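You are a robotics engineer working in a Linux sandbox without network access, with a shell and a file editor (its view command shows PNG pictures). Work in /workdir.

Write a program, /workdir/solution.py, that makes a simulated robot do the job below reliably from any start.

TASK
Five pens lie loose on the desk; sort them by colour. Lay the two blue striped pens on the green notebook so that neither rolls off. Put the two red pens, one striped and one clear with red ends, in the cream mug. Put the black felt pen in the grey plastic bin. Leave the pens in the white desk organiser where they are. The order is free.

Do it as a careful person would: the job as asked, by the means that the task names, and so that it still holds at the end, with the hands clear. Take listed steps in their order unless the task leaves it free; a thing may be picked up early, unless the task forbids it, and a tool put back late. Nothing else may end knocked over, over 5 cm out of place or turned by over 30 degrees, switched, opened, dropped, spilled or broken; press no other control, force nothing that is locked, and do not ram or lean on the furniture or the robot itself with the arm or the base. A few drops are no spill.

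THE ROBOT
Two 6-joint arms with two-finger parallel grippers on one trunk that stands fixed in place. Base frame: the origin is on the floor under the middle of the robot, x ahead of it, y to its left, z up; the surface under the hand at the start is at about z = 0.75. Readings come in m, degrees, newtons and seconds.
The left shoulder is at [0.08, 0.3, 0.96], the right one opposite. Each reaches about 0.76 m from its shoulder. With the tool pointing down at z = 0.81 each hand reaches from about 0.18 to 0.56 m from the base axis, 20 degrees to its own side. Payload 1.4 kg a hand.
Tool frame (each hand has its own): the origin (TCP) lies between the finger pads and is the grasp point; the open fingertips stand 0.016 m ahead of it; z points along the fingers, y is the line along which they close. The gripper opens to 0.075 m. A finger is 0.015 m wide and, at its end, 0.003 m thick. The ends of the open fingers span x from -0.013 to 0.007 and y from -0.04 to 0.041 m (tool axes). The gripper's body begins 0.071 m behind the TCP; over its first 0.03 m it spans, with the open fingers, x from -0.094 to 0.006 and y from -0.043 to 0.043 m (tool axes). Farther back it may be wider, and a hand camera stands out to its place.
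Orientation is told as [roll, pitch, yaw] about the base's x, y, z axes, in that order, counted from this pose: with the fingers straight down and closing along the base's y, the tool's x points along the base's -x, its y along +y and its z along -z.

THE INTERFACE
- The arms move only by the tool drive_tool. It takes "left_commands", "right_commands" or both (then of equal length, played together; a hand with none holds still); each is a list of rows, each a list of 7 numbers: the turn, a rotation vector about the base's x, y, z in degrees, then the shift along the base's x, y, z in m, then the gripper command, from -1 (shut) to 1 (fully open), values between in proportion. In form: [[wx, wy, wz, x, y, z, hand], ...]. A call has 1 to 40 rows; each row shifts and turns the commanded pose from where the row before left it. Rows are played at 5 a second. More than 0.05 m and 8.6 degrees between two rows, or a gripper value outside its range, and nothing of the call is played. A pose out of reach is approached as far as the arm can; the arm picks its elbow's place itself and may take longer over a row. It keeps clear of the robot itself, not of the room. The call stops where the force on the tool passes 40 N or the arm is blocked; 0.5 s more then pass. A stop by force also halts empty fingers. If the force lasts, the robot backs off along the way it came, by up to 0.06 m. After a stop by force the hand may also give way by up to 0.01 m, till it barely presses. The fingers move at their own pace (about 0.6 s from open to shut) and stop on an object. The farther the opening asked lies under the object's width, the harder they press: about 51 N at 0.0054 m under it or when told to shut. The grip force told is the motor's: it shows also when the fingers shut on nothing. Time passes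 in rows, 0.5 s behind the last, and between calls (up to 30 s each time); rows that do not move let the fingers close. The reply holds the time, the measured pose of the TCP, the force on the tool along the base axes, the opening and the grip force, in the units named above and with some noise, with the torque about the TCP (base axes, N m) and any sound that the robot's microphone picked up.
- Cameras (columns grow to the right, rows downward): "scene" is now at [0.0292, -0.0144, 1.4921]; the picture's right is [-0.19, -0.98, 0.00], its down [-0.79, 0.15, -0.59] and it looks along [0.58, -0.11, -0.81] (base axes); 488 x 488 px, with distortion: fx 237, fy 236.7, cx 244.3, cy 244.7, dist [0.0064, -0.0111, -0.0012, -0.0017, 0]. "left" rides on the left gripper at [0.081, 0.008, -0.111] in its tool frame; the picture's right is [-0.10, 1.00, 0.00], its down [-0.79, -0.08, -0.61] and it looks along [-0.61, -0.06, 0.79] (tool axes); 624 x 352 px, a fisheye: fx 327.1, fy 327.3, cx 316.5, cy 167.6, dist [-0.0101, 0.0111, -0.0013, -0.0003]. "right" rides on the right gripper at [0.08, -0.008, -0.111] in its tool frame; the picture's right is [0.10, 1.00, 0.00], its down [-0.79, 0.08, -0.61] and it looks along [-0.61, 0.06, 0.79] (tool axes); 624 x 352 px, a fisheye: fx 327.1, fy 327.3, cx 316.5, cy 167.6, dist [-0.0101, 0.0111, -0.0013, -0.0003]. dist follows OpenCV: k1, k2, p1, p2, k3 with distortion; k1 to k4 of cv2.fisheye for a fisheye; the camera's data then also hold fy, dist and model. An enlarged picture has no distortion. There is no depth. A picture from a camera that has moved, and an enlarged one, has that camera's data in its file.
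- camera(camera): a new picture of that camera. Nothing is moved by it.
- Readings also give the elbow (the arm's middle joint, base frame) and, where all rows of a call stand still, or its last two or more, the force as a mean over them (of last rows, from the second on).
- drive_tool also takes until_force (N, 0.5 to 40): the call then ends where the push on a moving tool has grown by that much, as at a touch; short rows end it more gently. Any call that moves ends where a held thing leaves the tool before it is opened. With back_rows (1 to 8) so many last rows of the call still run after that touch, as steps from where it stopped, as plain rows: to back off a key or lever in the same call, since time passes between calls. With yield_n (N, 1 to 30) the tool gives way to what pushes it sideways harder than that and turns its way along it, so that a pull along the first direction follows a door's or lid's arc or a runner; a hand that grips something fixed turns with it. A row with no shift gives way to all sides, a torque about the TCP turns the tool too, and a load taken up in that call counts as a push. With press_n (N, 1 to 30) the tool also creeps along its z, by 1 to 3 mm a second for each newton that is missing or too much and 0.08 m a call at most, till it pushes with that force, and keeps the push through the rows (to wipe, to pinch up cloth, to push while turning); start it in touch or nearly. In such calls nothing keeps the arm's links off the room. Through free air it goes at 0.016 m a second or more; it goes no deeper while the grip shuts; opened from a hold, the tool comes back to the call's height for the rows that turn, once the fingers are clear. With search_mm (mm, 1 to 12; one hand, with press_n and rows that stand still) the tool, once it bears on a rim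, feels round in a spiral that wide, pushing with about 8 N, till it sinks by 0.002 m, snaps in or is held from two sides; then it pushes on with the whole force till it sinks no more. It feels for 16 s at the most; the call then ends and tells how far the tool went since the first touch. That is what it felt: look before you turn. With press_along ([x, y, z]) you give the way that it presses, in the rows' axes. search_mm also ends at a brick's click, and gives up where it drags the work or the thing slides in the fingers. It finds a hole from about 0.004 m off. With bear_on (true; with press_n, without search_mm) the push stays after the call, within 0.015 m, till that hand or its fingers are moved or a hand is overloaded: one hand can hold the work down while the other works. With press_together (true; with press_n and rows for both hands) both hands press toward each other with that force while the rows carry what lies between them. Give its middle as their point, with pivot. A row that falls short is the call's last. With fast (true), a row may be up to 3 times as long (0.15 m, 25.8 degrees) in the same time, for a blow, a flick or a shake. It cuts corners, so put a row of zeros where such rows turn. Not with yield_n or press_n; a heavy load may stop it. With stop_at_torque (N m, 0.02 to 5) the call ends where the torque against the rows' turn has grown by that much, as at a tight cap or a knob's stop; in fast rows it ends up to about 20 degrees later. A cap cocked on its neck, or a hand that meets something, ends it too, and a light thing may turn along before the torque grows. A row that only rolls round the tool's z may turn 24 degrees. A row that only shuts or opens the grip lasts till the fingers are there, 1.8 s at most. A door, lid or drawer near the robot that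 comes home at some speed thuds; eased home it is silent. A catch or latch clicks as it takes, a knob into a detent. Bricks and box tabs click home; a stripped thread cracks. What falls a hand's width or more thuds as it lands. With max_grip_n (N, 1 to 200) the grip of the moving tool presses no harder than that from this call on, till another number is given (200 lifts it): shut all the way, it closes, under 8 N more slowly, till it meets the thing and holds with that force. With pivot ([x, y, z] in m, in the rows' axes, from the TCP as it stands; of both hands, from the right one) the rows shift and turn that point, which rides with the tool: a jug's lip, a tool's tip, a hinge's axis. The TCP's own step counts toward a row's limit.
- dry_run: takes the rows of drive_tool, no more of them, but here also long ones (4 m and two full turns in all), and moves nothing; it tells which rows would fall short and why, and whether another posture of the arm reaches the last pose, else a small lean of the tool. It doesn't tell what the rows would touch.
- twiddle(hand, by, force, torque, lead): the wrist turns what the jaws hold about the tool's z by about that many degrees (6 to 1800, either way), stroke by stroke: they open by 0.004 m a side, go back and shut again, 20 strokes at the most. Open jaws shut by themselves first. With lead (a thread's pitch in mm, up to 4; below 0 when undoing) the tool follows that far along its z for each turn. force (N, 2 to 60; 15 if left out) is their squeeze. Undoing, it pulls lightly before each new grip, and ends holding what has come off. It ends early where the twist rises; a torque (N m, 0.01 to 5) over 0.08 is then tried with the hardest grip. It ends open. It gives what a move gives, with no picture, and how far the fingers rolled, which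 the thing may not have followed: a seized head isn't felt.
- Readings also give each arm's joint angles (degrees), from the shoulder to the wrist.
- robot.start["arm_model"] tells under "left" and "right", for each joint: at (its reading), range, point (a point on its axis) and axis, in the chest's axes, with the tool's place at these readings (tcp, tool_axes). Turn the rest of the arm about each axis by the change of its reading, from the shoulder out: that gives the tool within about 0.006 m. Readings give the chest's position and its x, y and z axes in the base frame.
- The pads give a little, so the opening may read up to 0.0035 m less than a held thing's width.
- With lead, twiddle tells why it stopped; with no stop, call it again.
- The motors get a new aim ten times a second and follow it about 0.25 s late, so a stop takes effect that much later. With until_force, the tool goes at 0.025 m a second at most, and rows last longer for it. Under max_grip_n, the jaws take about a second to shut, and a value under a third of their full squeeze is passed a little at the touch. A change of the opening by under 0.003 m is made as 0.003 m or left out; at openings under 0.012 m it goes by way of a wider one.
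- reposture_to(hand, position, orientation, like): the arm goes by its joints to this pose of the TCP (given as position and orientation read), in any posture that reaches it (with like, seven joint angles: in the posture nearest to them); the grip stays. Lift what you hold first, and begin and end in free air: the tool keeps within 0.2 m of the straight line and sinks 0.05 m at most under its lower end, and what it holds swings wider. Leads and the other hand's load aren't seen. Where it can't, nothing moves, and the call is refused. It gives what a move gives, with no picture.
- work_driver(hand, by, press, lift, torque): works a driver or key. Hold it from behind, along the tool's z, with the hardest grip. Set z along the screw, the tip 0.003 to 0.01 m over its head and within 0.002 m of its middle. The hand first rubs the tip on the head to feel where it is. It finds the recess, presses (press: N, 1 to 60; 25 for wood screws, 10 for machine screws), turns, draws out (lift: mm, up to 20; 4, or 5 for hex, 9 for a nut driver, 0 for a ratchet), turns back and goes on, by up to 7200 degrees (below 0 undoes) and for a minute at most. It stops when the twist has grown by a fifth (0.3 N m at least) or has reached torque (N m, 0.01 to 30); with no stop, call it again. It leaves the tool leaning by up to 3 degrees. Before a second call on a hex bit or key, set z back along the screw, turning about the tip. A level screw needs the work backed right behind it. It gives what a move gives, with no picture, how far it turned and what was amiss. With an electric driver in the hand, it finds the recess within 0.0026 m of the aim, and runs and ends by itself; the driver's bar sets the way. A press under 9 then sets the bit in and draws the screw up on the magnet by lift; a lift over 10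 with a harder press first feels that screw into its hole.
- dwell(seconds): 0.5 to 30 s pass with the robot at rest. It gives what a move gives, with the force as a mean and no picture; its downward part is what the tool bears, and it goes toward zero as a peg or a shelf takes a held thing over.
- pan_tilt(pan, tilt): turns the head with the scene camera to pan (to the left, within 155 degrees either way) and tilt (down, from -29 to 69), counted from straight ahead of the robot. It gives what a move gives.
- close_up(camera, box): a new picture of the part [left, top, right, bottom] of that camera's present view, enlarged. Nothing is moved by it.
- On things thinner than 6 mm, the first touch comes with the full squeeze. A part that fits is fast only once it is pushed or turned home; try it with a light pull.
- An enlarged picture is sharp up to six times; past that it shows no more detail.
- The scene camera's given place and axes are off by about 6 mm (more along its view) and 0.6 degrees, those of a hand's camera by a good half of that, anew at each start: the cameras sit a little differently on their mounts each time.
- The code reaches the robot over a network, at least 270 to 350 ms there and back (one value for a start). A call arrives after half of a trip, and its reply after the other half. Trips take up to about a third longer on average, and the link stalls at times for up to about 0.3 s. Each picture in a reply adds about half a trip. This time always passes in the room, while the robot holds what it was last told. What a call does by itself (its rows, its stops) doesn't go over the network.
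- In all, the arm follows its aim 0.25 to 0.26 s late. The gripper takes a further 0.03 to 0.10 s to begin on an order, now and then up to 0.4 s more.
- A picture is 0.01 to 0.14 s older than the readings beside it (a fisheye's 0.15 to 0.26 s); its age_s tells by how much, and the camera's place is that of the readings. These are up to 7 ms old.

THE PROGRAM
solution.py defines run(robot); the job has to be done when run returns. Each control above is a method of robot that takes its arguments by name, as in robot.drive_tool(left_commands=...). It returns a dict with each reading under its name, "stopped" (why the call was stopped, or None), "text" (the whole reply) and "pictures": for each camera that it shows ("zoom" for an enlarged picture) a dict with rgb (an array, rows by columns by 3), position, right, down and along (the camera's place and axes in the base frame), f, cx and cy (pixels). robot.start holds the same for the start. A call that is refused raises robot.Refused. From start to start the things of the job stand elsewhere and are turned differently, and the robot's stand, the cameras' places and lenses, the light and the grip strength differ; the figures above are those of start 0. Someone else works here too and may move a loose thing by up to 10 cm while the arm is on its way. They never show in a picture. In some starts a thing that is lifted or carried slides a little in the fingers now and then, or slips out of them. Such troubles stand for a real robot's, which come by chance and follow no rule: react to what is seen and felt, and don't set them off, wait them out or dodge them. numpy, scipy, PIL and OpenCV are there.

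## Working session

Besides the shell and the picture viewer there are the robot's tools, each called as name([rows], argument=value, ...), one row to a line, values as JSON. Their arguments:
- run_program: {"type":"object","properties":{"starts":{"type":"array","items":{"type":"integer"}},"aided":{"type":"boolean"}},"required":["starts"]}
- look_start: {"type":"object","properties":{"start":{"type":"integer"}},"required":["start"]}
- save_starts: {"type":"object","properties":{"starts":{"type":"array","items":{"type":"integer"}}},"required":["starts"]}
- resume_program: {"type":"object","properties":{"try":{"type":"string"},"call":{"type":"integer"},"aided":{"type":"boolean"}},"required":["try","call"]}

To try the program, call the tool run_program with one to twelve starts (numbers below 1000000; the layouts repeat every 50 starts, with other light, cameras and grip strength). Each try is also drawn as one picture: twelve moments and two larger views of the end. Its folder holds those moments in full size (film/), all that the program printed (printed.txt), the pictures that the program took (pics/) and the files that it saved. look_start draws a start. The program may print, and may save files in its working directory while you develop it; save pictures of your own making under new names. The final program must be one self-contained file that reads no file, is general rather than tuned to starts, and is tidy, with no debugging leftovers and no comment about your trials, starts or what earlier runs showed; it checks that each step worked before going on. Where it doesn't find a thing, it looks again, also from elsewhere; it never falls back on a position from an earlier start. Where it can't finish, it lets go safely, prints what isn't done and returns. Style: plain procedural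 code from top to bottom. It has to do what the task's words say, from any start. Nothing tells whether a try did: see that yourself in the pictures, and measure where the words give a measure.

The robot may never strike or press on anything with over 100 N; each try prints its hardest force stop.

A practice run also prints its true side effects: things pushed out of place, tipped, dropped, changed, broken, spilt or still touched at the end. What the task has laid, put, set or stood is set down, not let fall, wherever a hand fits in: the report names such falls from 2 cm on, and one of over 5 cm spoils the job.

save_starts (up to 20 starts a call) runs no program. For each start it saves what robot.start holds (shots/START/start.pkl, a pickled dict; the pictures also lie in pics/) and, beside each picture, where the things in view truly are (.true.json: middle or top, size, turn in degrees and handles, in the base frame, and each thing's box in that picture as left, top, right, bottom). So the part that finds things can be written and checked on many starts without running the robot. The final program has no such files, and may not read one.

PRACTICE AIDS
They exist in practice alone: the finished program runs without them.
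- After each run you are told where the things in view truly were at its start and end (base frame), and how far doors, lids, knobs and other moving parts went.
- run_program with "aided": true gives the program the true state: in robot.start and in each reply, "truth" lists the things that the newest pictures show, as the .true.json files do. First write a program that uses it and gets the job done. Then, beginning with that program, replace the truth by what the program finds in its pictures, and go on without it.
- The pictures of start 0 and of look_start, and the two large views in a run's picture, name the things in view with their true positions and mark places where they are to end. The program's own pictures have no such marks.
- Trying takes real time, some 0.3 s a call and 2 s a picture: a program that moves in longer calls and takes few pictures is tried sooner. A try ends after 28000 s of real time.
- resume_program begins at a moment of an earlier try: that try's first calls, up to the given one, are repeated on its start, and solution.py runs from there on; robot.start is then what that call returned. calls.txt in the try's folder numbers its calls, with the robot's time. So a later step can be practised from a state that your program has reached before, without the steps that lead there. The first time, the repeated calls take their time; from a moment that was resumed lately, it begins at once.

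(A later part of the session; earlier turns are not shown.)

```bash
cd /workdir && cat src/p2_vision.py
```

```text
# ---------------------------------------------------------------- pictures

def camera_axes(picture):
    return np.array([picture["right"], picture["down"], picture["along"]])


def sight_lines(picture, points):
    """Points of the base frame in the camera's own frame."""
    return (points - picture["position"]) @ camera_axes(picture).T


def project(picture, points):
    """Pixels at which points of the base frame show."""
    x, y, z = np.moveaxis(sight_lines(picture, points), -1, 0)
    if picture.get("model") == "fisheye":
        r = np.hypot(x, y) + 1e-12
        angle = np.arctan2(r, z)
        scale = angle * np.polyval([*picture["dist"][::-1], 1], angle ** 2) / r
    else:
        scale = 1 / np.maximum(z, 1e-3)
    return np.stack([x * scale * picture["f"] + picture["cx"],
                     y * scale * picture.get("fy", picture["f"]) + picture["cy"]], -1)


def sample(picture, points, layer="log"):
    """A layer of the picture, read at a two-dimensional array of points."""
    pixels = project(picture, points).astype(np.float32)
    return cv2.remap(picture[layer], pixels[..., 0], pixels[..., 1], cv2.INTER_LINEAR, borderMode=cv2.BORDER_REPLICATE)


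def visible(picture, points):
    return sample(picture, points, "clear") > 0.5


def colour_cast(rgb):
    """The commonest tint of a picture, which is that of the grey desk."""
    log = np.log(rgb[(rgb.max(2) < 230) & (rgb.min(2) > 25)][::7] + 12.0)
    if not len(log):
        return np.zeros(3)
    tints = log - log.mean(1, keepdims=True)
    cast = np.median(tints, 0)
    for _ in range(5):
        off = np.linalg.norm(tints - cast, axis=1)
        cast = np.median(tints[off <= np.percentile(off, 40)], 0)
    return cast


def develop(picture, cast):
    """Add two layers: the white-balanced log of the colours, and a mask of the pixels that can be used."""
    clear = np.zeros(picture["rgb"].shape[:2], np.float32)
    clear[2:-2, 2:-2] = 1
    return dict(picture, log=(np.log(picture["rgb"] + 12.0) - cast).astype(np.float32), clear=clear)


def tint(log, colour):
    r, g, b = log[..., 0], log[..., 1], log[..., 2]
    if colour == "red":
        return r - g - 1.5 * np.maximum(np.abs(g - b - 0.11) - 0.08, 0)
    if colour == "blue":
        return 0.75 * np.minimum(b - r, 3 * (b - g))
    if colour == "cream":
        return g - b - 2 * np.maximum(np.abs(r - g - 0.06) - 0.06, 0)
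    return g - np.maximum(r, b)


def level_grid(centre, half, step, z):
    """A square of points at height z; rows run along x and columns along y."""
    ticks = np.arange(-round(half / step), round(half / step) + 1) * step
    x, y = np.meshgrid(centre[0] + ticks, centre[1] + ticks, indexing="ij")
    return np.dstack([x, y, np.full_like(x, z)])


def shifted(image, rows, columns):
    """The image as read so many rows and columns farther on."""
    return cv2.warpAffine(image, np.array([[1, 0, -columns], [0, 1, -rows]], float), image.shape[1::-1],
                          borderMode=cv2.BORDER_REPLICATE)


# ---------------------------------------------------------------- finding the notebook, the mug and the bin

def by_score(thing):
    return -thing["score"]


def find_notebook(picture, centre, half):
    """Fit the cover's rectangle to the green patch."""
    step = 0.002
    grid = level_grid(centre, half, step, DESK + BOOK_HEIGHT)
    seen = visible(picture, grid)
    green = (tint(cv2.GaussianBlur(sample(picture, grid), (0, 0), 1), "green") > 0.2) & seen
    green = ndimage.binary_fill_holes(ndimage.binary_opening(green, iterations=3))
    labels, count = ndimage.label(green)
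    if not count:
        return None
    patch = labels == 1 + np.bincount(labels.ravel())[1:].argmax()
    if patch.sum() * step ** 2 < 0.006:
        return None
    middle = grid[patch].mean(0)
    near = seen & (np.linalg.norm(grid - middle, axis=2) < 0.22)
    points, votes = grid[near][::3], np.where(green[near][::3], 1.0, -1.0)

    def misfit(rows):
        inner = BOOK_HALF - np.abs((points[:, :2] - rows[:, None, :2]) @ turn("z", rows[:, 2:])[:, :2, :2])
        return -np.clip(inner.min(2) / 0.004 + 0.5, 0, 1) @ votes

    low, high = np.r_[middle[:2] - 0.08, -100], np.r_[middle[:2] + 0.08, 100]
    best, score = search(misfit, low, high, tribes=1, rounds=35)
    return {"centre": np.r_[best[:2], DESK], "yaw": best[2], "score": -score * 3 * step ** 2 / (4 * BOOK_HALF.prod())}


def find_mug(picture, centre, half):
    """Fit the outline of an upright cylinder to the cream patch, then see on which side the handle is."""
    step = 0.0015
    grid = level_grid(centre, half, step, DESK + MUG_HEIGHT)
    log = cv2.GaussianBlur(picture["log"], (0, 0), 1)
    bright = log.mean(2) - np.percentile(log.mean(2), 25)
    cream = np.clip(np.minimum((tint(log, "cream") - 0.1) / 0.04, (bright - 0.25) / 0.1), -1, 1)
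    picture = dict(picture, cream=(cream * picture["clear"]).astype(np.float32))
    votes = sample(picture, grid, "cream")
    rim = grid[np.unravel_index(cv2.blur(votes, (45, 45)).argmax(), votes.shape)]
    offsets = level_grid([0, 0], 0.14, step, 0)
    eye = picture["position"]
    for _ in range(2):
        outside = np.full(offsets.shape[:2], 1.0)
        for depth in np.linspace(0, MUG_HEIGHT - 0.006, 12):
            shrink = (eye[2] - rim[2]) / (eye[2] - rim[2] + depth)
            slide = (eye - rim) * (1 - shrink) * [1, 1, 0]
            outside = np.minimum(outside, np.linalg.norm(offsets - slide, axis=2) - MUG_RADIUS * shrink)
        kernel = (outside < 0).astype(np.float32) - ((outside > 0) & (outside < 0.006))
        fit = cv2.filter2D(votes, -1, kernel, borderType=cv2.BORDER_CONSTANT) / np.abs(kernel).sum()
        rim = grid[np.unravel_index(fit.argmax(), fit.shape)]
    if fit.max() < 0.3:
        return None
    foot = np.r_[rim[:2], DESK]
    yaws, bow = np.arange(0.0, 360, 4), np.radians(np.linspace(-70, 70, 12))
    handle = (foot + heading(yaws)[:, None] * (0.042 + 0.029 * np.cos(bow))[:, None]
              + UP * (0.052 + 0.027 * np.sin(bow))[:, None])
    on_rim_level = eye + (handle - eye) * ((rim[2] - eye[2]) / (handle[..., 2:] - eye[2]))
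    cells = np.moveaxis((on_rim_level - rim - offsets[0, 0])[..., :2] / step, 2, 0)
    sticks_out = ndimage.map_coordinates(outside, cells, order=1, mode="nearest") > 0.003
    support = ndimage.uniform_filter1d((sample(picture, handle, "cream") * sticks_out).sum(1), 3, mode="wrap")
    support += heading(yaws) @ heading(bearing(eye - foot))  # a handle that doesn't show is taken to be in the way
    return {"centre": foot, "yaw": yaws[support.argmax()], "score": fit.max()}


def fit_bin_rim(picture, centre, half, yaw):
    """The best place for a bin that faces this way: a bright rim on three sides of a plain inside."""
    step = 0.002
    grid = level_grid([0, 0], half, step, DESK + BIN_HEIGHT) @ turn("z", yaw).T + [centre[0], centre[1], 0]
    light, plain, clear = cv2.split(sample(picture, grid, "bin"))
    length, width = (BIN_HALF - 0.0015) / step

    def rim(rows, columns, size):
        rises = [light - shifted(light, sign * rows / step, sign * columns / step) for sign in (0.006, -0.006)]
        line = np.clip(rises[0] / 0.15, -0.5, 1) + np.clip(rises[1] / 0.15, -0.5, 1)
        return cv2.blur(line / 2 * clear + 0.25 * (1 - clear), size)

    long_rim, short_rim = rim(0, 1, (1, int(1.95 * length) | 1)), rim(1, 0, (int(1.9 * width) | 1, 1))
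    sides = np.array([shifted(long_rim, 0, width), shifted(long_rim, 0, -width), shifted(short_rim, -length, 0)])
    inside = cv2.blur(plain * clear + 0.6 * (1 - clear), (int(1.7 * width) | 1, int(1.7 * length) | 1))
    fit = (sides.mean(0) + sides.min(0)) / 2 * inside
    return {"centre": grid[np.unravel_index(fit.argmax(), fit.shape)] - BIN_HEIGHT * UP, "yaw": yaw, "score": fit.max()}


def with_edges(picture):
    """Add a layer that tells how clearly an edge passes each pixel, as a vector at twice the edge's angle."""
    light = cv2.GaussianBlur(picture["log"].mean(2), (0, 0), 0.7)
    down, right = np.gradient(light)
    tensor = cv2.GaussianBlur(np.dstack([down ** 2 - right ** 2, -2 * down * right, down ** 2 + right ** 2]), (0, 0), 1)
    return dict(picture, edges=tensor[..., :2] / (tensor[..., 2:] + 0.035 ** 2))


def outline(picture, name, thing):
    """The top edges and the silhouette of a thing as this camera sees it, in short pieces in the thing's frame."""
    box = np.array([[1, 1], [-1, 1], [-1, -1], [1, -1]])
    if name == "bin":
        notch = [[BIN_HALF[0] - 0.002, v, z] for v, z in ((-0.061, 0.125), (-0.061, 0.071), (0.061, 0.071), (0.061, 0.125))]
        top = np.vstack([np.c_[box * (BIN_HALF - 0.0015), np.full(4, BIN_HEIGHT)], notch])
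        foot = np.c_[box * (BIN_HALF - 0.006), np.zeros(4)]
    elif name == "mug":
        foot = (MUG_RADIUS - 0.001) * heading(np.arange(0, 360, 15.0))
        top = foot + MUG_HEIGHT * UP
    else:
        foot = np.c_[box * BOOK_HALF, np.zeros(4)]
        top = foot + BOOK_HEIGHT * UP
    corners = np.vstack([top, foot])
    pixels = project(picture, thing["centre"] + corners @ turn("z", thing["yaw"]).T)
    hull = cv2.convexHull(pixels.astype(np.float32), returnPoints=False).ravel()
    edges = [(i, (i + 1) % len(top)) for i in range(len(top))]
    edges += [edge for edge in zip(hull, np.roll(hull, 1)) if max(edge) >= len(top)]
    pieces = []
    for i, j in edges:
        points = np.linspace(corners[i], corners[j], 2 + int(np.linalg.norm(corners[i] - corners[j]) / 0.006))
        pieces += zip(points, points[1:])
    return np.array(pieces)


def edge_support(picture, pieces, places):
    """For rows of (x, y, yaw): how well an edge of the picture runs along each piece, and whether it is in view."""
    origin, axes = places * [1, 1, 0] + DESK * UP, turn("z", places[:, 2:])
    first, last = carried(origin, axes, pieces[:, 0]), carried(origin, axes, pieces[:, 1])
    wanted = heading(2 * bearing(project(picture, last) - project(picture, first)))[..., :2]
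    return (sample(picture, (first + last) / 2, "edges") * wanted).sum(2), visible(picture, (first + last) / 2)


def fit_bin_outline(picture, rough):
    """Shift and turn the bin a little until its outline lies on edges of the picture."""
    pieces = outline(picture, "bin", rough)

    def misfit(places):
        support, seen = edge_support(picture, pieces, places)
        return -np.where(seen, support, 0.35).mean(1)

    guess, reach = np.r_[rough["centre"][:2], rough["yaw"]], np.array([0.018, 0.018, 3.5])
    best, cost = search(misfit, guess - reach, guess + reach, tribes=3, rounds=25)
    return {"centre": np.r_[best[:2], DESK], "yaw": best[2], "score": -cost}


def find_bin(picture, centre, half):
    """Turn the rim through all headings and try the whole outline on the best; the yaw points to the low front."""
    light = picture["log"].mean(2)
    smooth = cv2.GaussianBlur(picture["log"], (0, 0), 1)
    rough = cv2.blur(np.abs(smooth.mean(2) - cv2.GaussianBlur(light, (0, 0), 2.5)), (5, 5))
    plain = (rough < 0.05) & (np.ptp(smooth, axis=2) < 0.16) & (light > np.percentile(light, 20) + 0.15)
    picture = dict(with_edges(picture), bin=np.dstack([cv2.GaussianBlur(light, (0, 0), 0.7), plain, picture["clear"]]))
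    rims = sorted((fit_bin_rim(picture, centre, half, yaw) for yaw in np.arange(0, 360, 2.5)), key=by_score)
    best = min((fit_bin_outline(picture, dict(rim, yaw=rim["yaw"] + flip)) for rim in rims[:8] for flip in (0, 180)),
               key=by_score)
    return best if best["score"] > 0.5 else None


FINDERS = {"notebook": find_notebook, "mug": find_mug, "bin": find_bin}


# ---------------------------------------------------------------- finding pens

ACROSS = np.linspace(-0.006, 0.006, 17)
FAINTEST_MARK = {"blue": 0.2, "red": 0.28, "black": 0.42}  # the tint of a cap; for the felt pen, its pale band


def pen_strips(picture, cap, yaws, along):
    """The picture on strips that leave the cap at these headings: heading by along by across by colour."""
    axes = heading(np.atleast_1d(yaws))[:, None, None]
    points = cap + along[:, None, None] * axes + ACROSS[:, None] * np.cross(UP, axes)
    return sample(picture, points.reshape(len(axes), -1, 3)).reshape(points.shape)


def straightness(picture, cap, yaws, first=0.012, last=0.12):
    """How steadily edges, light or dark, run along both sides of such strips (0 to 1)."""
    strips = pen_strips(picture, cap, yaws, np.linspace(first, last, 30))
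    edges = np.tanh((strips[:, :, 2:] - strips[:, :, :-2]) / 0.15).mean(1) ** 2
    return np.sqrt(np.minimum(edges[:, :6].mean((1, 2)), edges[:, -6:].mean((1, 2))))


def centre_on_pen(picture, cap, yaw, colour):
    """Turn a rough guess along the barrel and shift it to the middle of the coloured cap or the black barrel."""
    for reach in 4, 1.5:
        along = np.linspace(0.02, 0.11, 30) if colour == "black" else np.linspace(-0.003, 0.003, 7)
        yaws, pivot = yaw + np.linspace(-reach, reach, 21), cap + along.mean() * heading(yaw)
        strips = pen_strips(picture, pivot, yaws, np.linspace(0.012, 0.12, 55) - along.mean())
        yaw = yaws[(np.diff(strips.mean(1), axis=1) ** 2).sum((1, 2)).argmax()]
        section = pen_strips(picture, pivot, yaw, along - along.mean())[0].mean(0)
        weight = -section.mean(1) if colour == "black" else tint(section, colour)
        weight = np.clip(weight - max(weight[:7].min(), weight[-7:].min()), 1e-6, 0.3) * (np.abs(ACROSS) < 0.005)
        cap = pivot - along.mean() * heading(yaw) + ACROSS @ weight / weight.sum() * heading(yaw + 90)
    return cap, yaw


def trace_pen(picture, cap, yaw, colour):
    """Measure the cap and the end of the barrel from a rough guess; None if no such pen lies there."""
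    cap, yaw = centre_on_pen(picture, cap, yaw, colour)
    along = np.arange(-0.06, 0.2, 0.0005)
    core = pen_strips(picture, cap, yaw, along)[0, :, 5:-5].mean(1)
    barrel = ndimage.uniform_filter1d(-core.mean(1) if colour == "black" else core.max(1), 11)

    def peak(values, low, high):
        values = np.where((along > low) & (along < high), values, -9)
        return along[values.argmax()], values.max()

    if colour == "black":
        band, mark = peak(np.minimum(np.roll(barrel, 12), np.roll(barrel, -12)) - barrel, -0.03, 0.045)
        start = band - 0.008
    else:
        start, mark = peak(ndimage.uniform_filter1d(tint(core, colour), 21), -0.008, 0.008)
    end, drop = peak(np.roll(barrel, 6) - np.roll(barrel, -6), start + 0.113, start + 0.146)
    marks = cap + np.outer([start, end], heading(yaw))
    body, before, beyond = (straightness(picture, marks[0], yaw, *span)[0]
                            for span in ((0.012, 0.12), (-0.035, -0.008), (0.145, 0.175)))
    if (mark < FAINTEST_MARK[colour] or drop < 0.12 or body < (0.35 if colour == "black" else 0.2)
            or max(before, beyond) > 0.7 * body or not visible(picture, marks[None]).all()):
        return None
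    return {"colour": colour, "centre": marks.mean(0) - PEN_MARKS.mean() * heading(yaw), "marks": marks,
            "yaw": bearing(heading(yaw)), "score": mark}


def coloured_cap_guesses(picture, grid, top, colour):
    """Each small spot of the colour, with the heading at which a barrel leaves it."""
    strength = cv2.GaussianBlur(np.maximum(tint(top, colour), 0), (0, 0), 1.5)
    spots = ((strength == ndimage.maximum_filter(strength, 7)) & (strength > 0.14 + cv2.blur(strength, (31, 31)))
             & visible(picture, grid))
    yaws = np.arange(0, 360, 1.5)
    return [(cap, yaws[straightness(picture, cap, yaws).argmax()]) for cap in grid[spots]]


def dark_bar_guesses(grid, top):
    """Both ends of each dark bar that is about as long as a pen."""
    light = cv2.GaussianBlur(top.mean(2), (0, 0), 1.3)[::2, ::2].copy()
    best, best_yaw = np.zeros(light.shape), np.zeros(light.shape)
    ticks = np.arange(-49, 49.1, 0.5)
    for yaw in np.arange(0.0, 180, 3):
        x, y, _ = heading(yaw)
        ridge = np.minimum(shifted(light, -3.5 * y, 3.5 * x), shifted(light, 3.5 * y, -3.5 * x)) - light
        kernel = np.zeros((101, 101), np.float32)
        np.add.at(kernel, tuple(np.rint(50 + np.outer([x, y], ticks)).astype(int)), np.where(np.abs(ticks) <= 33, 1, -1))
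        fit = cv2.filter2D(np.clip(ridge, -0.1, 0.3), -1, kernel / 133, borderType=cv2.BORDER_CONSTANT)
        best_yaw[fit > best] = yaw
        best = np.maximum(best, fit)
    guesses = []
    for row, column in zip(*np.nonzero((best > 0.1) & (best == ndimage.maximum_filter(best, 15)))):
        for yaw in best_yaw[row, column] + np.array([0, 180]):
            guesses.append((grid[2 * row, 2 * column] - 0.062 * heading(yaw), yaw))
    return guesses


def barrels_at(picture, points, yaw, half):
    """How clearly a short piece of barrel with this heading shows at a two-dimensional array of points."""
    middles = points.reshape(-1, 1, 1, 3)
    return straightness(picture, middles, np.full(len(middles), yaw), -half, half).reshape(points.shape[:2])


def is_still_there(picture, pen):
    """Whether a barrel shows along a pen's line, as far as that is in view, and ends where the pen did."""
    along, across = np.linspace(-0.12, 0.12, 49), np.linspace(-0.008, 0.008, 17)
    grid = pen["centre"] + along[:, None, None] * heading(pen["yaw"]) + across[:, None] * heading(pen["yaw"] + 90)
    barrel, seen = barrels_at(picture, grid, pen["yaw"], 0.004), visible(picture, grid)
    level = max(0.5 * np.percentile((barrel * seen).max(1), 90), 0.25)
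    covered = np.abs(along - along[:, None] - PEN_MARKS.mean()) < 0.069  # by the pen, for each shift along its line
    fit = (covered @ ((barrel / level - 1) * seen)).max(1) - 20 * np.abs(along)
    return fit.max() > 3 and abs(along[fit.argmax()]) < 0.018


def ridges_beside(picture, point, yaw):
    """The places on either side of a point, under the open fingers, where something as thin as a pen shows."""
    offsets = np.linspace(-0.032, 0.032, 65)
    line = point + np.outer(offsets, heading(yaw + 90))
    light = sample(picture, line - np.linspace(0, 0.018, 10)[:, None, None] * heading(yaw)).mean((0, 2))
    ridge = np.abs(light - ndimage.median_filter(light, 21, mode="nearest")) > 0.25
    return line[ndimage.binary_opening(ridge) & (np.abs(offsets) > 0.012) & (np.abs(offsets) < 0.025)]


def changed_area(before, after, centre, half):
    """How much of a level square looks different in two pictures taken from the same place."""
    grid = level_grid(centre, half, 0.001, centre[2])
    change = cv2.GaussianBlur(sample(after, grid) - sample(before, grid), (0, 0), 1)
    return (np.abs(change - np.median(change, (0, 1))).max(2) > 0.15).sum() * 0.001 ** 2


def same_pen(one, other, slack=0.006):
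    apart = local(other["centre"], one)
    return one["colour"] == other["colour"] and abs(apart[0]) < 0.05 and abs(apart[1]) < slack


def find_pens(picture, centre, half, z, colours=tuple(COUNT)):
    """The pens that lie level, with their axes at height z, in a square around the centre."""
    grid = level_grid(centre, half, 0.001, z)
    top = sample(picture, grid)
    pens = []
    for colour in colours:
        guesses = dark_bar_guesses(grid, top) if colour == "black" else coloured_cap_guesses(picture, grid, top, colour)
        traced = [trace_pen(picture, cap, yaw, colour) for cap, yaw in guesses]
        for pen in sorted(filter(None, traced), key=by_score):
            if not any(same_pen(known, pen) for known in pens):
                pens.append(pen)
    return pens
```

```bash
cd /workdir && cat src/p3_plan.py
```

```text
# ---------------------------------------------------------------- planning
# A grip is (slide, tilt): how far the pen's middle lies ahead of the fingertips, and how far the
# fingers lean forward along the pen.

ROOM, ROOM_IN_BIN = 0.02, 0.014
GRASP_OPENING, RELEASE_OPENING = 0.034, 0.02
HOVER = {"mug": 0.12, "bin": 0.145}
FLAT_TOPS = {"notebook": BOOK_HALF, "desk": np.array([0.11, 0.16])}  # "desk" is the free patch where the pens lay
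AWKWARD, TOO_COSTLY = 70, 200


def distance_to_things(points, world):
    """Distance of points from the trunk, the walls of the bin and the mug, and the mug's handle."""
    squares = [np.maximum(points[..., 0] - TRUNK_FRONT, 0) ** 2 + np.maximum(points[..., 2] - TRUNK_TOP, 0) ** 2]
    if world["bin"]:
        u, v, z = np.moveaxis(local(points, world["bin"]), -1, 0)
        squares += [np.maximum(np.abs(u - mid_u) - half_u, 0) ** 2 + np.maximum(np.abs(np.abs(v) - mid_v) - half_v, 0) ** 2
                    + np.maximum(z - top, 0) ** 2 for mid_u, mid_v, half_u, half_v, top in BIN_WALLS]
    if world["mug"]:
        u, v, z = np.moveaxis(local(points, world["mug"]), -1, 0)
        squares.append(np.maximum(np.abs(np.hypot(u, v) - MUG_RADIUS + 0.0025) - 0.0025, 0) ** 2
                       + np.maximum(z - MUG_HEIGHT, 0) ** 2)
        squares.append(np.maximum(np.abs(u - 0.058) - 0.019, 0) ** 2 + np.maximum(np.abs(v) - 0.007, 0) ** 2
                       + np.maximum(z - 0.085, 0) ** 2)
    return np.sqrt(np.min(squares, 0))


def distance_to_flat_things(points, things):
    """Distance of points from these pens and notebooks."""
    gaps = [np.ones(points.shape[:-1])]
    for thing in things:
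        core = [PEN_HALF, 0, 0] if "colour" in thing else np.r_[BOOK_HALF, BOOK_HEIGHT] - PEN_RADIUS
        gaps.append(np.linalg.norm(np.maximum(np.abs(local(points, thing)) - core, 0), axis=-1))
    return np.min(gaps, 0) - PEN_RADIUS


def other_pens(pen, world):
    return [other for other in world["pens"] if other is not pen]


def flat_neighbours(pen, world):
    """The low things on which a finger could land beside this pen."""
    return other_pens(pen, world) + ([world["notebook"]] if world["notebook"] and pen["support"] == "desk" else [])


def outside_rectangle(points, thing, half):
    return (np.abs(local(points, thing)[..., :2]) - half).max(-1)


def lack(have, want):
    """A cost that is 0 with room enough, 100 with none, and goes on rising."""
    short = np.maximum(1 - have / want, 0)
    return 100 * np.minimum(short ** 2, short)


def pen_in_tool(slide, tilt):
    """Points along a held pen."""
    a = np.radians(np.atleast_1d(tilt))
    along = np.atleast_1d(slide)[:, None] + np.linspace(-0.071, 0.071, 15)
    return PINCH + along[..., None] * np.c_[-np.cos(a), 0 * a, np.sin(a)][:, None]


def level_pose(centre, yaw, slide, tilt):
    """Tool poses that have a held pen lie level at this place."""
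    yaw, slide, tilt = np.broadcast_arrays(*np.atleast_1d(yaw, slide, tilt))
    axes = turn("ZY", np.c_[yaw, -tilt]) @ DOWN
    return centre - slide[:, None] * heading(yaw) - axes @ PINCH, axes


def pose_cost(arm, position, axes, opening, world, held=None, flat_things=(), room=ROOM):
    """How much the arm and a held pen lack of their room and reach at rows of tool poses."""
    joints, spare = inverse(arm, position, axes)
    middles, radii = arm_spheres(arm, joints, opening)
    gaps = distance_to_things(middles, world) - radii
    fingers = 2 * len(FINGER)
    cost = (lack(spare, 7) + lack(joints[:, 2] - LIMITS[2, 0], 25) / 5 + lack(gaps.min(1), room) + lack(gaps, ROOM).mean(1)
            + lack((middles[..., 2] - radii)[:, fingers:].min(1) - DESK, ROOM)
            + lack((distance_to_flat_things(middles[:, :fingers], flat_things) - radii[:fingers]).min(1), 0.008) / 6)
    if held is not None:
        cost += lack(distance_to_things(carried(position, axes, held), world).min(1) - PEN_RADIUS, room)
    return cost


def grasp_cost(arm, pen, yaw, slide, tilt, world):
    """What it costs to take a pen with these grips; upright fingers at its middle are best."""
    position, axes = level_pose(pen["centre"], yaw, slide, tilt)
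    beside = flat_neighbours(pen, world)
    return (pose_cost(arm, position, axes, GRASP_OPENING, world, flat_things=beside)
            + pose_cost(arm, position - 0.05 * axes[:, :, 2], axes, GRASP_OPENING, world)
            + 2 * lack(distance_to_flat_things(position + axes @ PINCH, beside), GRASP_OPENING / 2)
            + (tilt / 30) ** 2 + 2 * (slide / 0.05) ** 2)


def straddle(pinch, across, beside):
    """The opening and the sideways shift that put each fingertip in the middle of the free strip beside a pen."""
    offsets = np.linspace(0.006, GRASP_OPENING / 2, 23)
    tips = pinch + np.multiply.outer(np.outer([1, -1], offsets + 0.003), across)
    one, other = offsets[np.minimum(distance_to_flat_things(tips, beside), offsets - PEN_RADIUS).argmax(1)]
    return one + other, across * (one - other) / 2


def view_poses(arm, point, aim, yaw, world):
    """Free poses that have a point at aim in the tool frame, the more upright ones first."""
    angles = np.array(list(product([0, 25, -25, 180], range(-60, 49, 12), [0, 14, -14])))
    axes = turn("ZYX", angles + [yaw, 0, 0]) @ DOWN
    positions = point - axes @ aim
    costs = pose_cost(arm, positions, axes, FULL_OPENING, world) + np.abs(angles) @ [1 / 8, 1 / 12, 1 / 10]
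    return [(positions[i], axes[i]) for i in np.argsort(costs) if costs[i] < 50]


def release_way(arm, goal, world, rows):
    """The tool poses on the way down to where a pen is let go. A row holds the grip and the pen's x and y; then its
    yaw on a flat top, or, in a container, its height, three angles of the hand and the hand's extra lean higher up."""
    slide, tilt, x, y = rows.T[:4]
    floor = DESK + FLOOR[goal]
    if goal in FLAT_TOPS:
        position, axes = level_pose(np.c_[x, y, np.full(len(rows), floor + PEN_RADIUS)], rows[:, 4], slide, tilt)
        return [(position + 0.04 * UP, axes), (position, axes)]
    height, pitch, sway, roll, lean = rows.T[4:]
    yaw = np.full(len(rows), bearing(world[goal]["centre"] - arm["shoulder"]))
    way = []
    for part in 1, 0.7, 0.45, 0.2, 0:
        axes = turn("ZYX", np.c_[yaw, -pitch - max(part - 0.2, 0) * lean, sway]) @ turn("z", roll[:, None]) @ DOWN
        pen = pen_in_tool(slide, tilt) @ axes.transpose(0, 2, 1)
        foot = floor + 0.003 + height + part * (HOVER[goal] - height)
        way.append((np.c_[np.c_[x, y] - pen.mean(1)[:, :2], foot - pen[..., 2].min(1)], axes))
    return way


def release_bounds(goal, world):
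    x, y, _ = world[goal]["centre"]
    if goal in FLAT_TOPS:
        reach = FLAT_TOPS[goal].max() - 0.025
        return [x - reach, y - reach, -200], [x + reach, y + reach, 200]
    reach = 0.02 if goal == "mug" else 0.1
    return [x - reach, y - reach, 0, -25, -70, -115, 0], [x + reach, y + reach, 0.03, 100, 70, 115, 35]


def corner_cost(pen):
    """How far pens, given in the bin's frame, are from standing near a back corner and leaning toward it."""
    ends = np.where(pen[:, :1, 2:] < pen[:, -1:, 2:], pen[:, [0, -1]], pen[:, [-1, 0]])
    to_walls = np.dstack([ends[..., 0] + 0.107, 0.068 - ends[..., 1] * np.sign(ends[:, :1, 1])])
    return (lack(0.046 - to_walls[:, 0], 0.018) + lack(to_walls[:, 0] - to_walls[:, 1], 0.018)).sum(1)


def release_cost(arm, goal, standing, world, rows):
    """What it costs to let go there: lack of room on the way down, nearness to an edge and the pen's fall."""
    *way, (position, axes) = release_way(arm, goal, world, rows)
    held = pen_in_tool(rows[:, 0], rows[:, 1])
    pen = carried(position, axes, held)
    room = ROOM_IN_BIN if goal == "bin" else ROOM
    cost = (pose_cost(arm, position, axes, RELEASE_OPENING, world, held, world["pens"], room)
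            + sum(pose_cost(arm, *pose, RELEASE_OPENING, world, held, room=room) for pose in way) / 2)
    if goal in FLAT_TOPS:
        margin = -outside_rectangle(pen, world[goal], FLAT_TOPS[goal])
        middle = margin[:, margin.shape[1] // 2]
        if goal == "desk":
            cost += 50 * np.sin(np.radians(rows[:, 4])) ** 2  # a pen that points ahead is the easiest to take again
        if goal == "desk" and world["notebook"]:
            cost += lack(outside_rectangle(pen, world["notebook"], BOOK_HALF).min(1), 0.03)
        return (cost + lack(margin.min(1), 0.03) + lack(middle, 0.056) + 100 * middle
                + lack(distance_to_flat_things(pen, world["pens"]).min(1), 0.04))
    if goal == "bin":
        cost += lack(-outside_rectangle(pen, world[goal], BIN_HALF).max(1), 0.015)
        if standing:
            cost += 25 + corner_cost(local(pen, world[goal]))
    fall = pen[..., 2].mean(1) - DESK - FLOOR[goal] - (0.064 if standing else PEN_RADIUS)
    return cost + 500 * fall + lack(0.05 - fall, 0.02) + 300 * rows[:, 4] + rows[:, 8] / 20 + 30 * axes[:, 2, 1] ** 2


def plan_release(arm, goal, world, least_grip, most_grip, grip_cost=lambda slide, tilt: 0):
    """The best grip within these bounds together with the pose in which to let go."""
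    low, high = release_bounds(goal, world)
    found = [search(lambda rows: grip_cost(rows[:, 0], rows[:, 1]) + release_cost(arm, goal, standing, world, rows),
                    [*least_grip, *low], [*most_grip, *high], *((5, 70) if goal in FLAT_TOPS else (8, 140)))
             for standing in {"mug": [True], "bin": [False, True]}.get(goal, [False])]
    best, cost = min(found, key=lambda one: one[1])
    way = [(position[0], axes[0]) for position, axes in release_way(arm, goal, world, best[None])]
    return {"arm": arm, "goal": goal, "grip": best[:2], "way": way, "cost": cost}


def failed_plans(pen, world):
    """The plans that have failed with this pen where it lies now."""
    return [plan for plan in world["failed"] if np.linalg.norm(plan["pen"]["centre"] - pen["centre"]) < 0.006]


def plan_transfer(arms, pen, goal, world):
    """Choose the hand, the end of the pen and the grip that take it to the goal best; what keeps failing costs more."""
    world = dict(world, pens=other_pens(pen, world))
    plans = [{"cost": np.inf}]
    for arm, yaw, end in product(arms, (pen["yaw"], pen["yaw"] + 180), (-0.058, 0)):
        least, most = (end, -22), (end + 0.058, 42)
        grip_cost = partial(grasp_cost, arm, pen, yaw, world=world)
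        slides, tilts = np.meshgrid(*np.linspace(least, most, 7).T)
        if grip_cost(slides.ravel(), tilts.ravel()).min() < min(TOO_COSTLY, *(plan["cost"] for plan in plans)):
            plan = dict(plan_release(arm, goal, world, least, most, grip_cost), pen=pen, yaw=yaw, end=end)
            plan["cost"] += sum(10 + 10 * (old["end"] == end) for old in failed_plans(pen, world)[1:]
                                if old["arm"] is arm and heading(old["yaw"]) @ heading(yaw) > 0)
            plans.append(plan)
    return min(plans, key=lambda plan: plan["cost"])


def plan_path(arm, start, end, world, held):
    """Joint angles by which to go from start to end clear of the things; None if there is no such way."""
    steps = np.linspace(0, 1, 13)[1:, None]
    ends = forward(arm, [start, end])[0]
    nearest = 0.14 if held is None else ends[:, 0].min() - 0.07  # off the head's mast; a pen stays over the desk

    def path_cost(via):
        via = via[:, None]
        joints = np.concatenate([start + steps * (via - start), via + steps[:-1] * (end - via)], 1).reshape(-1, 6)
        position, axes = forward(arm, joints)
        middles, radii = arm_spheres(arm, joints, arm["opening"], held)
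        gaps = np.minimum(distance_to_things(middles, world), middles[..., 2] - DESK - 0.005) - radii
        free = np.linalg.norm(position[:, None] - ends, axis=2).min(1)
        cost = lack(gaps.min(1), np.minimum(0.012 + 0.4 * free, 0.04)) + lack(position[:, 0] - nearest, 0.04)
        cost = cost.reshape(len(via), -1).max(1)
        if held is not None and world["bin"] and GOAL[arm["colour"]] != "bin":  # should it slip, it must not fall in
            pen = carried(position, axes, held).mean(1).reshape(len(via), -1, 3)
            cost += lack(outside_rectangle(pen, world["bin"], BIN_HALF).min(1), 0.04) / 10
        return cost

    middle = (start + end) / 2
    if path_cost(middle[None])[0] < 1:
        return [end]
    low, high = np.maximum(middle - 60, LIMITS[:, 0] + 6), np.minimum(middle + 60, LIMITS[:, 1] - 6)
    via, _ = search(lambda rows: path_cost(rows) + np.linalg.norm(rows - middle, axis=1) / 15, low, high, 3, 25)
    return [via, end] if path_cost(via[None])[0] < 40 else None
```

```bash
cd /workdir && cat src/p4_motion.py
```

```text
# ---------------------------------------------------------------- moving

class Setback(Exception):
    """A step did not work out; the hand withdraws and the desk is looked at anew."""


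def read_joints(job, arm):
    hand, reading = arm["hand"], job["reading"]
    return inverse(AS_READ[hand], reading[hand + "_position"], turn("xyz", reading[hand + "_orientation"]) @ DOWN)[0][0]


def tool_pose(job, arm):
    position, axes = forward(arm, read_joints(job, arm))
    return position[0], axes[0]


def holds_pen(job, arm):
    return arm["opening"] == 0 and 0.003 < job["reading"][arm["hand"] + "_grip_width"] < 0.011


def held_pen(job, arm):
    return pen_in_tool(*arm["grip"]) if holds_pen(job, arm) else None


def send(job, arm, rows):
    """Play rows of (turn, shift) with the hand's present opening."""
    grip = 2 * arm["opening"] / FULL_OPENING - 1
    for first in range(0, len(rows), 40):
        commands = [[*map(float, row), float(grip)] for row in rows[first:first + 40]]
        reply = job["reading"] = job["robot"].drive_tool(**{arm["hand"] + "_commands": commands})
        if reply["stopped"]:
            arm["aim"] = read_joints(job, arm)
            raise Setback(reply["stopped"])


def rows_between(arm, joints):
    positions, axes = forward(AS_READ[arm["hand"]], joints)
    turns = Rotation.from_matrix(axes[1:] @ axes[:-1].transpose(0, 2, 1)).as_rotvec(degrees=True)
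    return np.c_[turns, np.diff(positions, axis=0)]


def follow(job, arm, waypoints, step):
    """Go through joint waypoints, by at most step a row, starting and ending gently."""
    corners = [arm["aim"], *waypoints]
    fine = np.vstack([corners[0]] + [np.linspace(a, b, 41)[1:] for a, b in zip(corners, corners[1:])])
    rows = rows_between(arm, fine)
    efforts = np.maximum(np.linalg.norm(rows[:, :3], axis=1) / 7.5, np.linalg.norm(rows[:, 3:], axis=1) / step)
    effort = np.r_[0, np.cumsum(efforts + 1e-9)]
    pace = np.r_[0, 0.4, np.ones(int(effort[-1]) + 1), 0.4, 0]
    marks = np.cumsum(pace) / pace.sum() * effort[-1]
    arm["aim"] = corners[-1]
    send(job, arm, rows_between(arm, np.array([np.interp(marks, effort, column) for column in fine.T]).T))


def travel(job, arm, position, axes):
    """Go to a pose by a way that is clear of the things."""
    joints, spare = inverse(arm, position, axes)
    held = held_pen(job, arm)
    path = spare[0] > 0 and plan_path(arm, read_joints(job, arm), joints[0], job["world"], held)
    if not path:
        raise Setback(f"there is no free way for the {arm['hand']} hand")
    follow(job, arm, path, 0.045 if held is None else 0.02)


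def glide(job, arm, poses, step=0.012):
    """Go through near poses in straight lines."""
    waypoints = [arm["aim"]]
    parts = np.linspace(0, 1, 5)[1:, None]
    for position, axes in poses:
        (start,), (start_axes,) = forward(arm, waypoints[-1])
        rotation = Rotation.from_matrix(axes @ start_axes.T).as_rotvec(degrees=True)
        joints, spare = inverse(arm, start + parts * (position - start), swing(parts * rotation) @ start_axes)
        if spare.min() < -1:
            raise Setback(f"the {arm['hand']} hand can't go straight there")
        waypoints += list(joints)
    follow(job, arm, waypoints, step)


def settle(job, arm):
    """Work off what the soft joints have left between the tool and its aim."""
    added = np.zeros(6)
    for _ in range(3):
        row = rows_between(arm, [read_joints(job, arm), arm["aim"]])[0]
        if np.linalg.norm(row[3:]) < 0.002 and np.linalg.norm(row[:3]) < 1:
            return
        if np.linalg.norm(added[3:] + row[3:]) > 0.042 or np.linalg.norm(added[:3] + row[:3]) > 8.5:
            send(job, arm, [-added])
            raise Setback(f"something holds the {arm['hand']} hand back")
        send(job, arm, [0.8 * row, np.zeros(6)])
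        added += 0.8 * row


def set_opening(job, arm, opening):
    arm["opening"] = opening
    send(job, arm, np.zeros((3, 6)))


def hover(job, arm, position, axes):
    """Bring the tool to rest just above a pose."""
    glide(job, arm, [(position + 0.018 * UP, axes)])
    settle(job, arm)


def touch_down(job, arm, position, axes, beyond):
    """Lower the tool to a pose, and at most so far beyond it, until it stays behind its command; True if it did."""
    glide(job, arm, [(position + 0.008 * UP, axes)])
    top = tool_pose(job, arm)[0][2]
    for lowered in np.arange(0.002, 0.009 + beyond, 0.002):
        send(job, arm, [[0, 0, 0, 0, 0, -0.002], np.zeros(6), np.zeros(6)])
        arm["aim"] = read_joints(job, arm)
        height = tool_pose(job, arm)[0][2]
        behind = lowered - (top - height)
        if behind > np.clip(0.7 * (height - position[2]), 0.004, 0.01):  # higher up, it may be the joints' friction
            send(job, arm, [[0, 0, 0, 0, 0, behind]])
            return True
    return False


def park(job, arm):
    """Take the hand aside, out of the head camera's view; with a pen it stays over the desk."""
    side = SIDE[arm["hand"]]
    ahead, tilt = (0.42, 30) if holds_pen(job, arm) else (0.24, 0)
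    travel(job, arm, np.array([ahead, 0.52 * side, 0.96]), turn("ZY", [50 * side, -tilt]) @ DOWN)


def withdraw(job, arm):
    """Go back up the way that the hand came down, and park it."""
    for _ in range(3):
        position, axes = tool_pose(job, arm)
        way_up, arm["way down"] = [pose for pose in arm["way down"][::-1] if pose[0][2] > position[2]], []
        try:
            glide(job, arm, way_up)
            return park(job, arm)
        except Setback:
            position, axes = tool_pose(job, arm)
            arm["way down"] = [(position + 0.05 * UP + 0.06 * (arm["shoulder"] - position), axes)]
    raise Setback(f"the {arm['hand']} hand can't get clear")


# ---------------------------------------------------------------- looking

def moved_camera(picture, position, rotation):
    return dict(picture, position=position, **{key: rotation @ picture[key] for key in ("right", "down", "along")})


def corrected_head(picture, error):
    return moved_camera(picture, picture["position"] + error[:3], swing(error[3:]))


def corrected_hand(picture, arm):
    (read,), (read_axes,) = forward(AS_READ[arm["hand"]], picture["joints"])
    (tcp,), (axes,) = forward(arm, picture["joints"])
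    position = tcp + axes @ (read_axes.T @ (picture["position"] - read) + arm["mount"][:3])
    return moved_camera(picture, position, axes @ swing(arm["mount"][3:]) @ read_axes.T)


def point_on_level(picture, point, z):
    """The point at height z that shows where the given one does."""
    eye = picture["position"]
    return eye + (point - eye) * ((z - eye[2]) / (point[..., 2:] - eye[2]))


def without_arms(job, picture):
    """Mask out what the arms hide."""
    for arm in job["arms"]:
        (middles,), radii = arm_spheres(arm, read_joints(job, arm), arm["opening"], held_pen(job, arm))
        depths = sight_lines(picture, middles)[:, 2]
        for (column, row), radius, depth in zip(project(picture, middles), radii, depths):
            if depth > 0.07:
                cv2.circle(picture["clear"], (int(column), int(row)), int((radius / depth + 0.012) * picture["f"]), 0, -1)
    return picture


def head_picture(job, centre, half):
    """An enlarged head picture of a place."""
    eye = job["eye"]
    size = eye["rgb"].shape[0]
    reach = min(half * eye["f"] / sight_lines(eye, centre)[2], size / 2)
    middle = np.clip(project(corrected_head(eye, job["head error"]), centre), reach, size - reach)
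    box = [int(value) for value in np.r_[middle - reach, middle + reach]]
    raw = job["robot"].close_up(camera="scene", box=box)["pictures"]["zoom"]
    return without_arms(job, dict(develop(corrected_head(raw, job["head error"]), job["cast"]), raw=raw))


def hand_picture(job, arm):
    """A picture from the hand, once it has come to rest."""
    send(job, arm, np.zeros((1, 6)))
    raw = dict(job["robot"].camera(camera=arm["hand"])["pictures"][arm["hand"]], joints=read_joints(job, arm))
    return without_arms(job, dict(develop(corrected_hand(raw, arm), colour_cast(raw["rgb"])), raw=raw))


def picture_from(job, arm, position, axes):
    """A picture from the empty hand at this pose."""
    arm["opening"] = FULL_OPENING
    travel(job, arm, position, axes)
    return hand_picture(job, arm)


def look_near(job, name, centre):
    half = 0.2 if name == "mug" else 0.26
    picture = head_picture(job, centre + 0.05 * UP, half)
    found = FINDERS[name](picture, centre, half)
    return found and dict(found, picture=picture)


def locate(job, name):
    """Find the notebook, mug or bin: first where it was last seen, then all over the desk."""
    known = job["world"][name]
    found = known and look_near(job, name, known["centre"])
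    if found and found["score"] > 0.7 * known["score"] and np.linalg.norm(found["centre"] - known["centre"]) < 0.02:
        return found
    for half in 0.5, 0.7:
        rough = FINDERS[name](head_picture(job, DESK_MIDDLE, half + 0.05), DESK_MIDDLE, half)
        found = rough and look_near(job, name, rough["centre"])
        if found:
            return found
    return known


def is_new(pen, world):
    """Whether a sighting is within the arms' reach and not of a pen that is known already."""
    near = any(np.hypot(*(pen["centre"] - arm["shoulder"])[:2]) < REACH for arm in AS_READ.values())
    return near and not any(same_pen(known, pen) for known in world["pens"])


def add_pens(world, picture, centre, half):
    """Note the pens that a picture shows beyond doubt, each at the height of what it lies on."""
    for pen in find_pens(picture, centre, half, DESK + PEN_RADIUS):
        pen.update(support="desk", picture=picture)
        for name, size in ("notebook", BOOK_HALF), ("bin", BIN_HALF):
            raised = point_on_level(picture, pen["centre"], DESK + FLOOR[name] + PEN_RADIUS)
            if world[name] and outside_rectangle(raised, world[name], size) < 0:
                pen.update(support=name, centre=raised)
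        over_rim = point_on_level(picture, np.linspace(*pen["marks"], 9), DESK + MUG_HEIGHT)
        in_mug = world["mug"] and np.hypot(*local(over_rim, world["mug"]).T[:2]).min() < MUG_RADIUS
        whole = abs(np.linalg.norm(pen["marks"][1] - pen["marks"][0]) - np.ptp(PEN_MARKS)) < 0.007
        distinct = pen["score"] > 1.35 * FAINTEST_MARK[pen["colour"]]
        if whole and distinct and not in_mug and is_new(pen, world):
            world["pens"].append(pen)


def survey(job):
    """Find everything anew with the head camera; pens are sought in wide pictures and measured in close ones."""
    world = job["world"]
    for name in FINDERS:
        world[name] = locate(job, name)
    world["pens"] = []
    for side in SIDE.values():
        centre = DESK_MIDDLE + [-0.04, 0.24 * side, 0]
        for rough in find_pens(head_picture(job, centre, 0.38), centre, 0.38, DESK + PEN_RADIUS):
            if is_new(rough, world):
                add_pens(world, head_picture(job, rough["centre"], 0.17), rough["centre"], 0.17)


def missing(world):
    """What is neither in view nor known to be in its container."""
    colours = [pen["colour"] for pen in world["pens"]] + world["put away"]
    return ([name for name in FINDERS if not world[name]]
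            + [f"{colour} pen" for colour in COUNT if colours.count(colour) < COUNT[colour]])


def look_from_elsewhere(job):
    """Seek what is missing in closer head pictures, then with the hand cameras, which see behind and into things."""
    world = job["world"]
    places = [DESK_MIDDLE + [x, y, 0] for x in (0.1, -0.12) for y in (0, 0.2, -0.2, 0.4, -0.4)]
    for place in places:
        if missing(world):
            add_pens(world, head_picture(job, place, 0.2), place, 0.2)
    for arm in job["arms"]:
        for place in places:
            poses = view_poses(arm, place, np.array([-0.09, 0, 0.22]), bearing(place - arm["shoulder"]), world)
            if poses and missing(world) and place[1] * SIDE[arm["hand"]] >= 0:
                picture = picture_from(job, arm, *poses[0])
                for name, finder in FINDERS.items():
                    found = not world[name] and finder(picture, place, 0.25)
                    if found:
                        world[name] = dict(found, picture=head_picture(job, found["centre"], 0.26))
                add_pens(world, picture, place, 0.2)
        park(job, arm)


def has_moved(job, name):
    """Whether the edges that a thing showed when it was located are gone, as far as the arm leaves them in view."""
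    thing = job["world"][name]
    pieces, place = outline(thing["picture"], name, thing), np.r_[thing["centre"][:2], thing["yaw"]][None]
    before, seen_before = edge_support(with_edges(thing["picture"]), pieces, place)
    now, seen = edge_support(with_edges(head_picture(job, thing["centre"] + 0.05 * UP, 0.23)), pieces, place)
    weights = np.maximum(before, 0) * seen_before * seen
    return weights.sum() > 4 and (weights * now).sum() < 0.6 * (weights * before).sum()


# ---------------------------------------------------------------- tying the arms to the head camera

def pair_up(pens, seen):
    """Match seen pens to known ones under the smallest common shift that matches the most."""
    shifts = [pen["centre"] - one["centre"] for pen in pens for one in seen if pen["colour"] == one["colour"]]
    options = [[(i, one["marks"]) for i, pen in enumerate(pens) for one in seen
                if same_pen(pen, dict(one, centre=one["centre"] + shift), 0.02)]
               for shift in sorted(shifts, key=np.linalg.norm) if np.linalg.norm(shift) < 0.1]
    return max(options, key=len, default=[])


def fit_errors(job, pens, sightings):
    """Fit the errors of the head camera and the arms, and the pens' places, to all sightings of the pens."""
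    arm_spread = [0.5, 1.2, 1.2, 3, 3, 3] + [0.015] * 3 + [1.2] * 3 + [0.0035] * 3 + [0.4] * 3
    spread = np.array([0.006] * 3 + [0.6] * 3 + 2 * arm_spread + [0.05, 0.05, 5] * len(pens))
    places = np.array([[*pen["centre"][:2], pen["yaw"]] for pen in pens])
    around_home = 0.06 * np.vstack([np.eye(3), -np.eye(3)])  # where the readings of the TCP's place are nearly right
    home_joints = [inverse(AS_READ[arm["hand"]], arm["home"] + around_home, [DOWN] * 6)[0] for arm in job["arms"]]

    def unpack(scaled):
        values = scaled * spread
        models = {hand: arm_model(hand, errors) for hand, errors in zip(SIDE, values[6:42].reshape(2, 18))}
        return values[:6], models, places + values[42:].reshape(-1, 3)

    def residuals(scaled):
        head, models, lying = unpack(scaled)
        axes = heading(lying[:, 2])[:, None]
        marks = (lying * [1, 1, 0])[:, None] + PEN_MARKS[:, None] * axes
        parts = []
        for camera, raw, indices, lines in sightings:
            picture = corrected_head(raw, head) if camera == "head" else corrected_hand(raw, models[camera])
            points = picture["position"] + lines @ camera_axes(picture)
            off = point_on_level(picture, points, DESK + PEN_RADIUS) - marks[indices]
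            parts += [(off * axes[indices]).sum(2) / [0.0015, 0.003], (off * np.cross(UP, axes[indices])).sum(2) / 0.001]
        misses = np.concatenate(parts).ravel()
        at_home = [forward(models[arm["hand"]], joints)[0] - arm["home"] - around_home
                   for arm, joints in zip(job["arms"], home_joints)]
        return np.r_[scaled, np.ravel(at_home) / 0.006, misses / (1 + (misses / 2) ** 2) ** 0.3]

    job["head error"], models, lying = unpack(least_squares(residuals, np.zeros(len(spread)), max_nfev=40).x)
    for arm in job["arms"]:
        arm.update(models[arm["hand"]])
    for pen, (x, y, yaw) in zip(pens, lying):
        pen.update(centre=np.array([x, y, DESK + PEN_RADIUS]), yaw=yaw)


def calibrate(job):
    """Show the coloured pens to both hand cameras from several sides."""
    world = job["world"]
    pens = [pen for pen in world["pens"]
            if pen["colour"] != "black" and pen["support"] == "desk" and "joints" not in pen["picture"]]
    sightings = [("head", pen["picture"]["raw"], [i], sight_lines(pen["picture"], pen["marks"][None]))
                 for i, pen in enumerate(pens)]
    middle = np.median([pen["centre"] for pen in world["pens"]], 0)
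    for arm in job["arms"]:
        side = SIDE[arm["hand"]]
        for yaw, tilt, roll in (0, 35, 0), (40, 10, -15), (0, 0, 0), (-45, 30, 10), (-85, 10, 15), (-40, 55, -15):
            axes = turn("ZYX", [[yaw * side, ease - tilt, roll * side] for ease in (0, 8, -8, 16, -16, 24)]) @ DOWN
            positions = middle - axes @ [-0.055, 0, 0.19]
            free = np.flatnonzero(pose_cost(arm, positions, axes, FULL_OPENING, world) < 1)
            if not len(free):
                continue
            picture = picture_from(job, arm, positions[free[0]], axes[free[0]])
            pairs = pair_up(pens, find_pens(picture, middle, 0.26, DESK + PEN_RADIUS, ("red", "blue")))
            if len(pairs) > 1:
                indices, marks = zip(*pairs)
                sightings.append((arm["hand"], picture["raw"], list(indices), sight_lines(picture, np.array(marks))))
                fit_errors(job, pens, sightings)
        park(job, arm)
```

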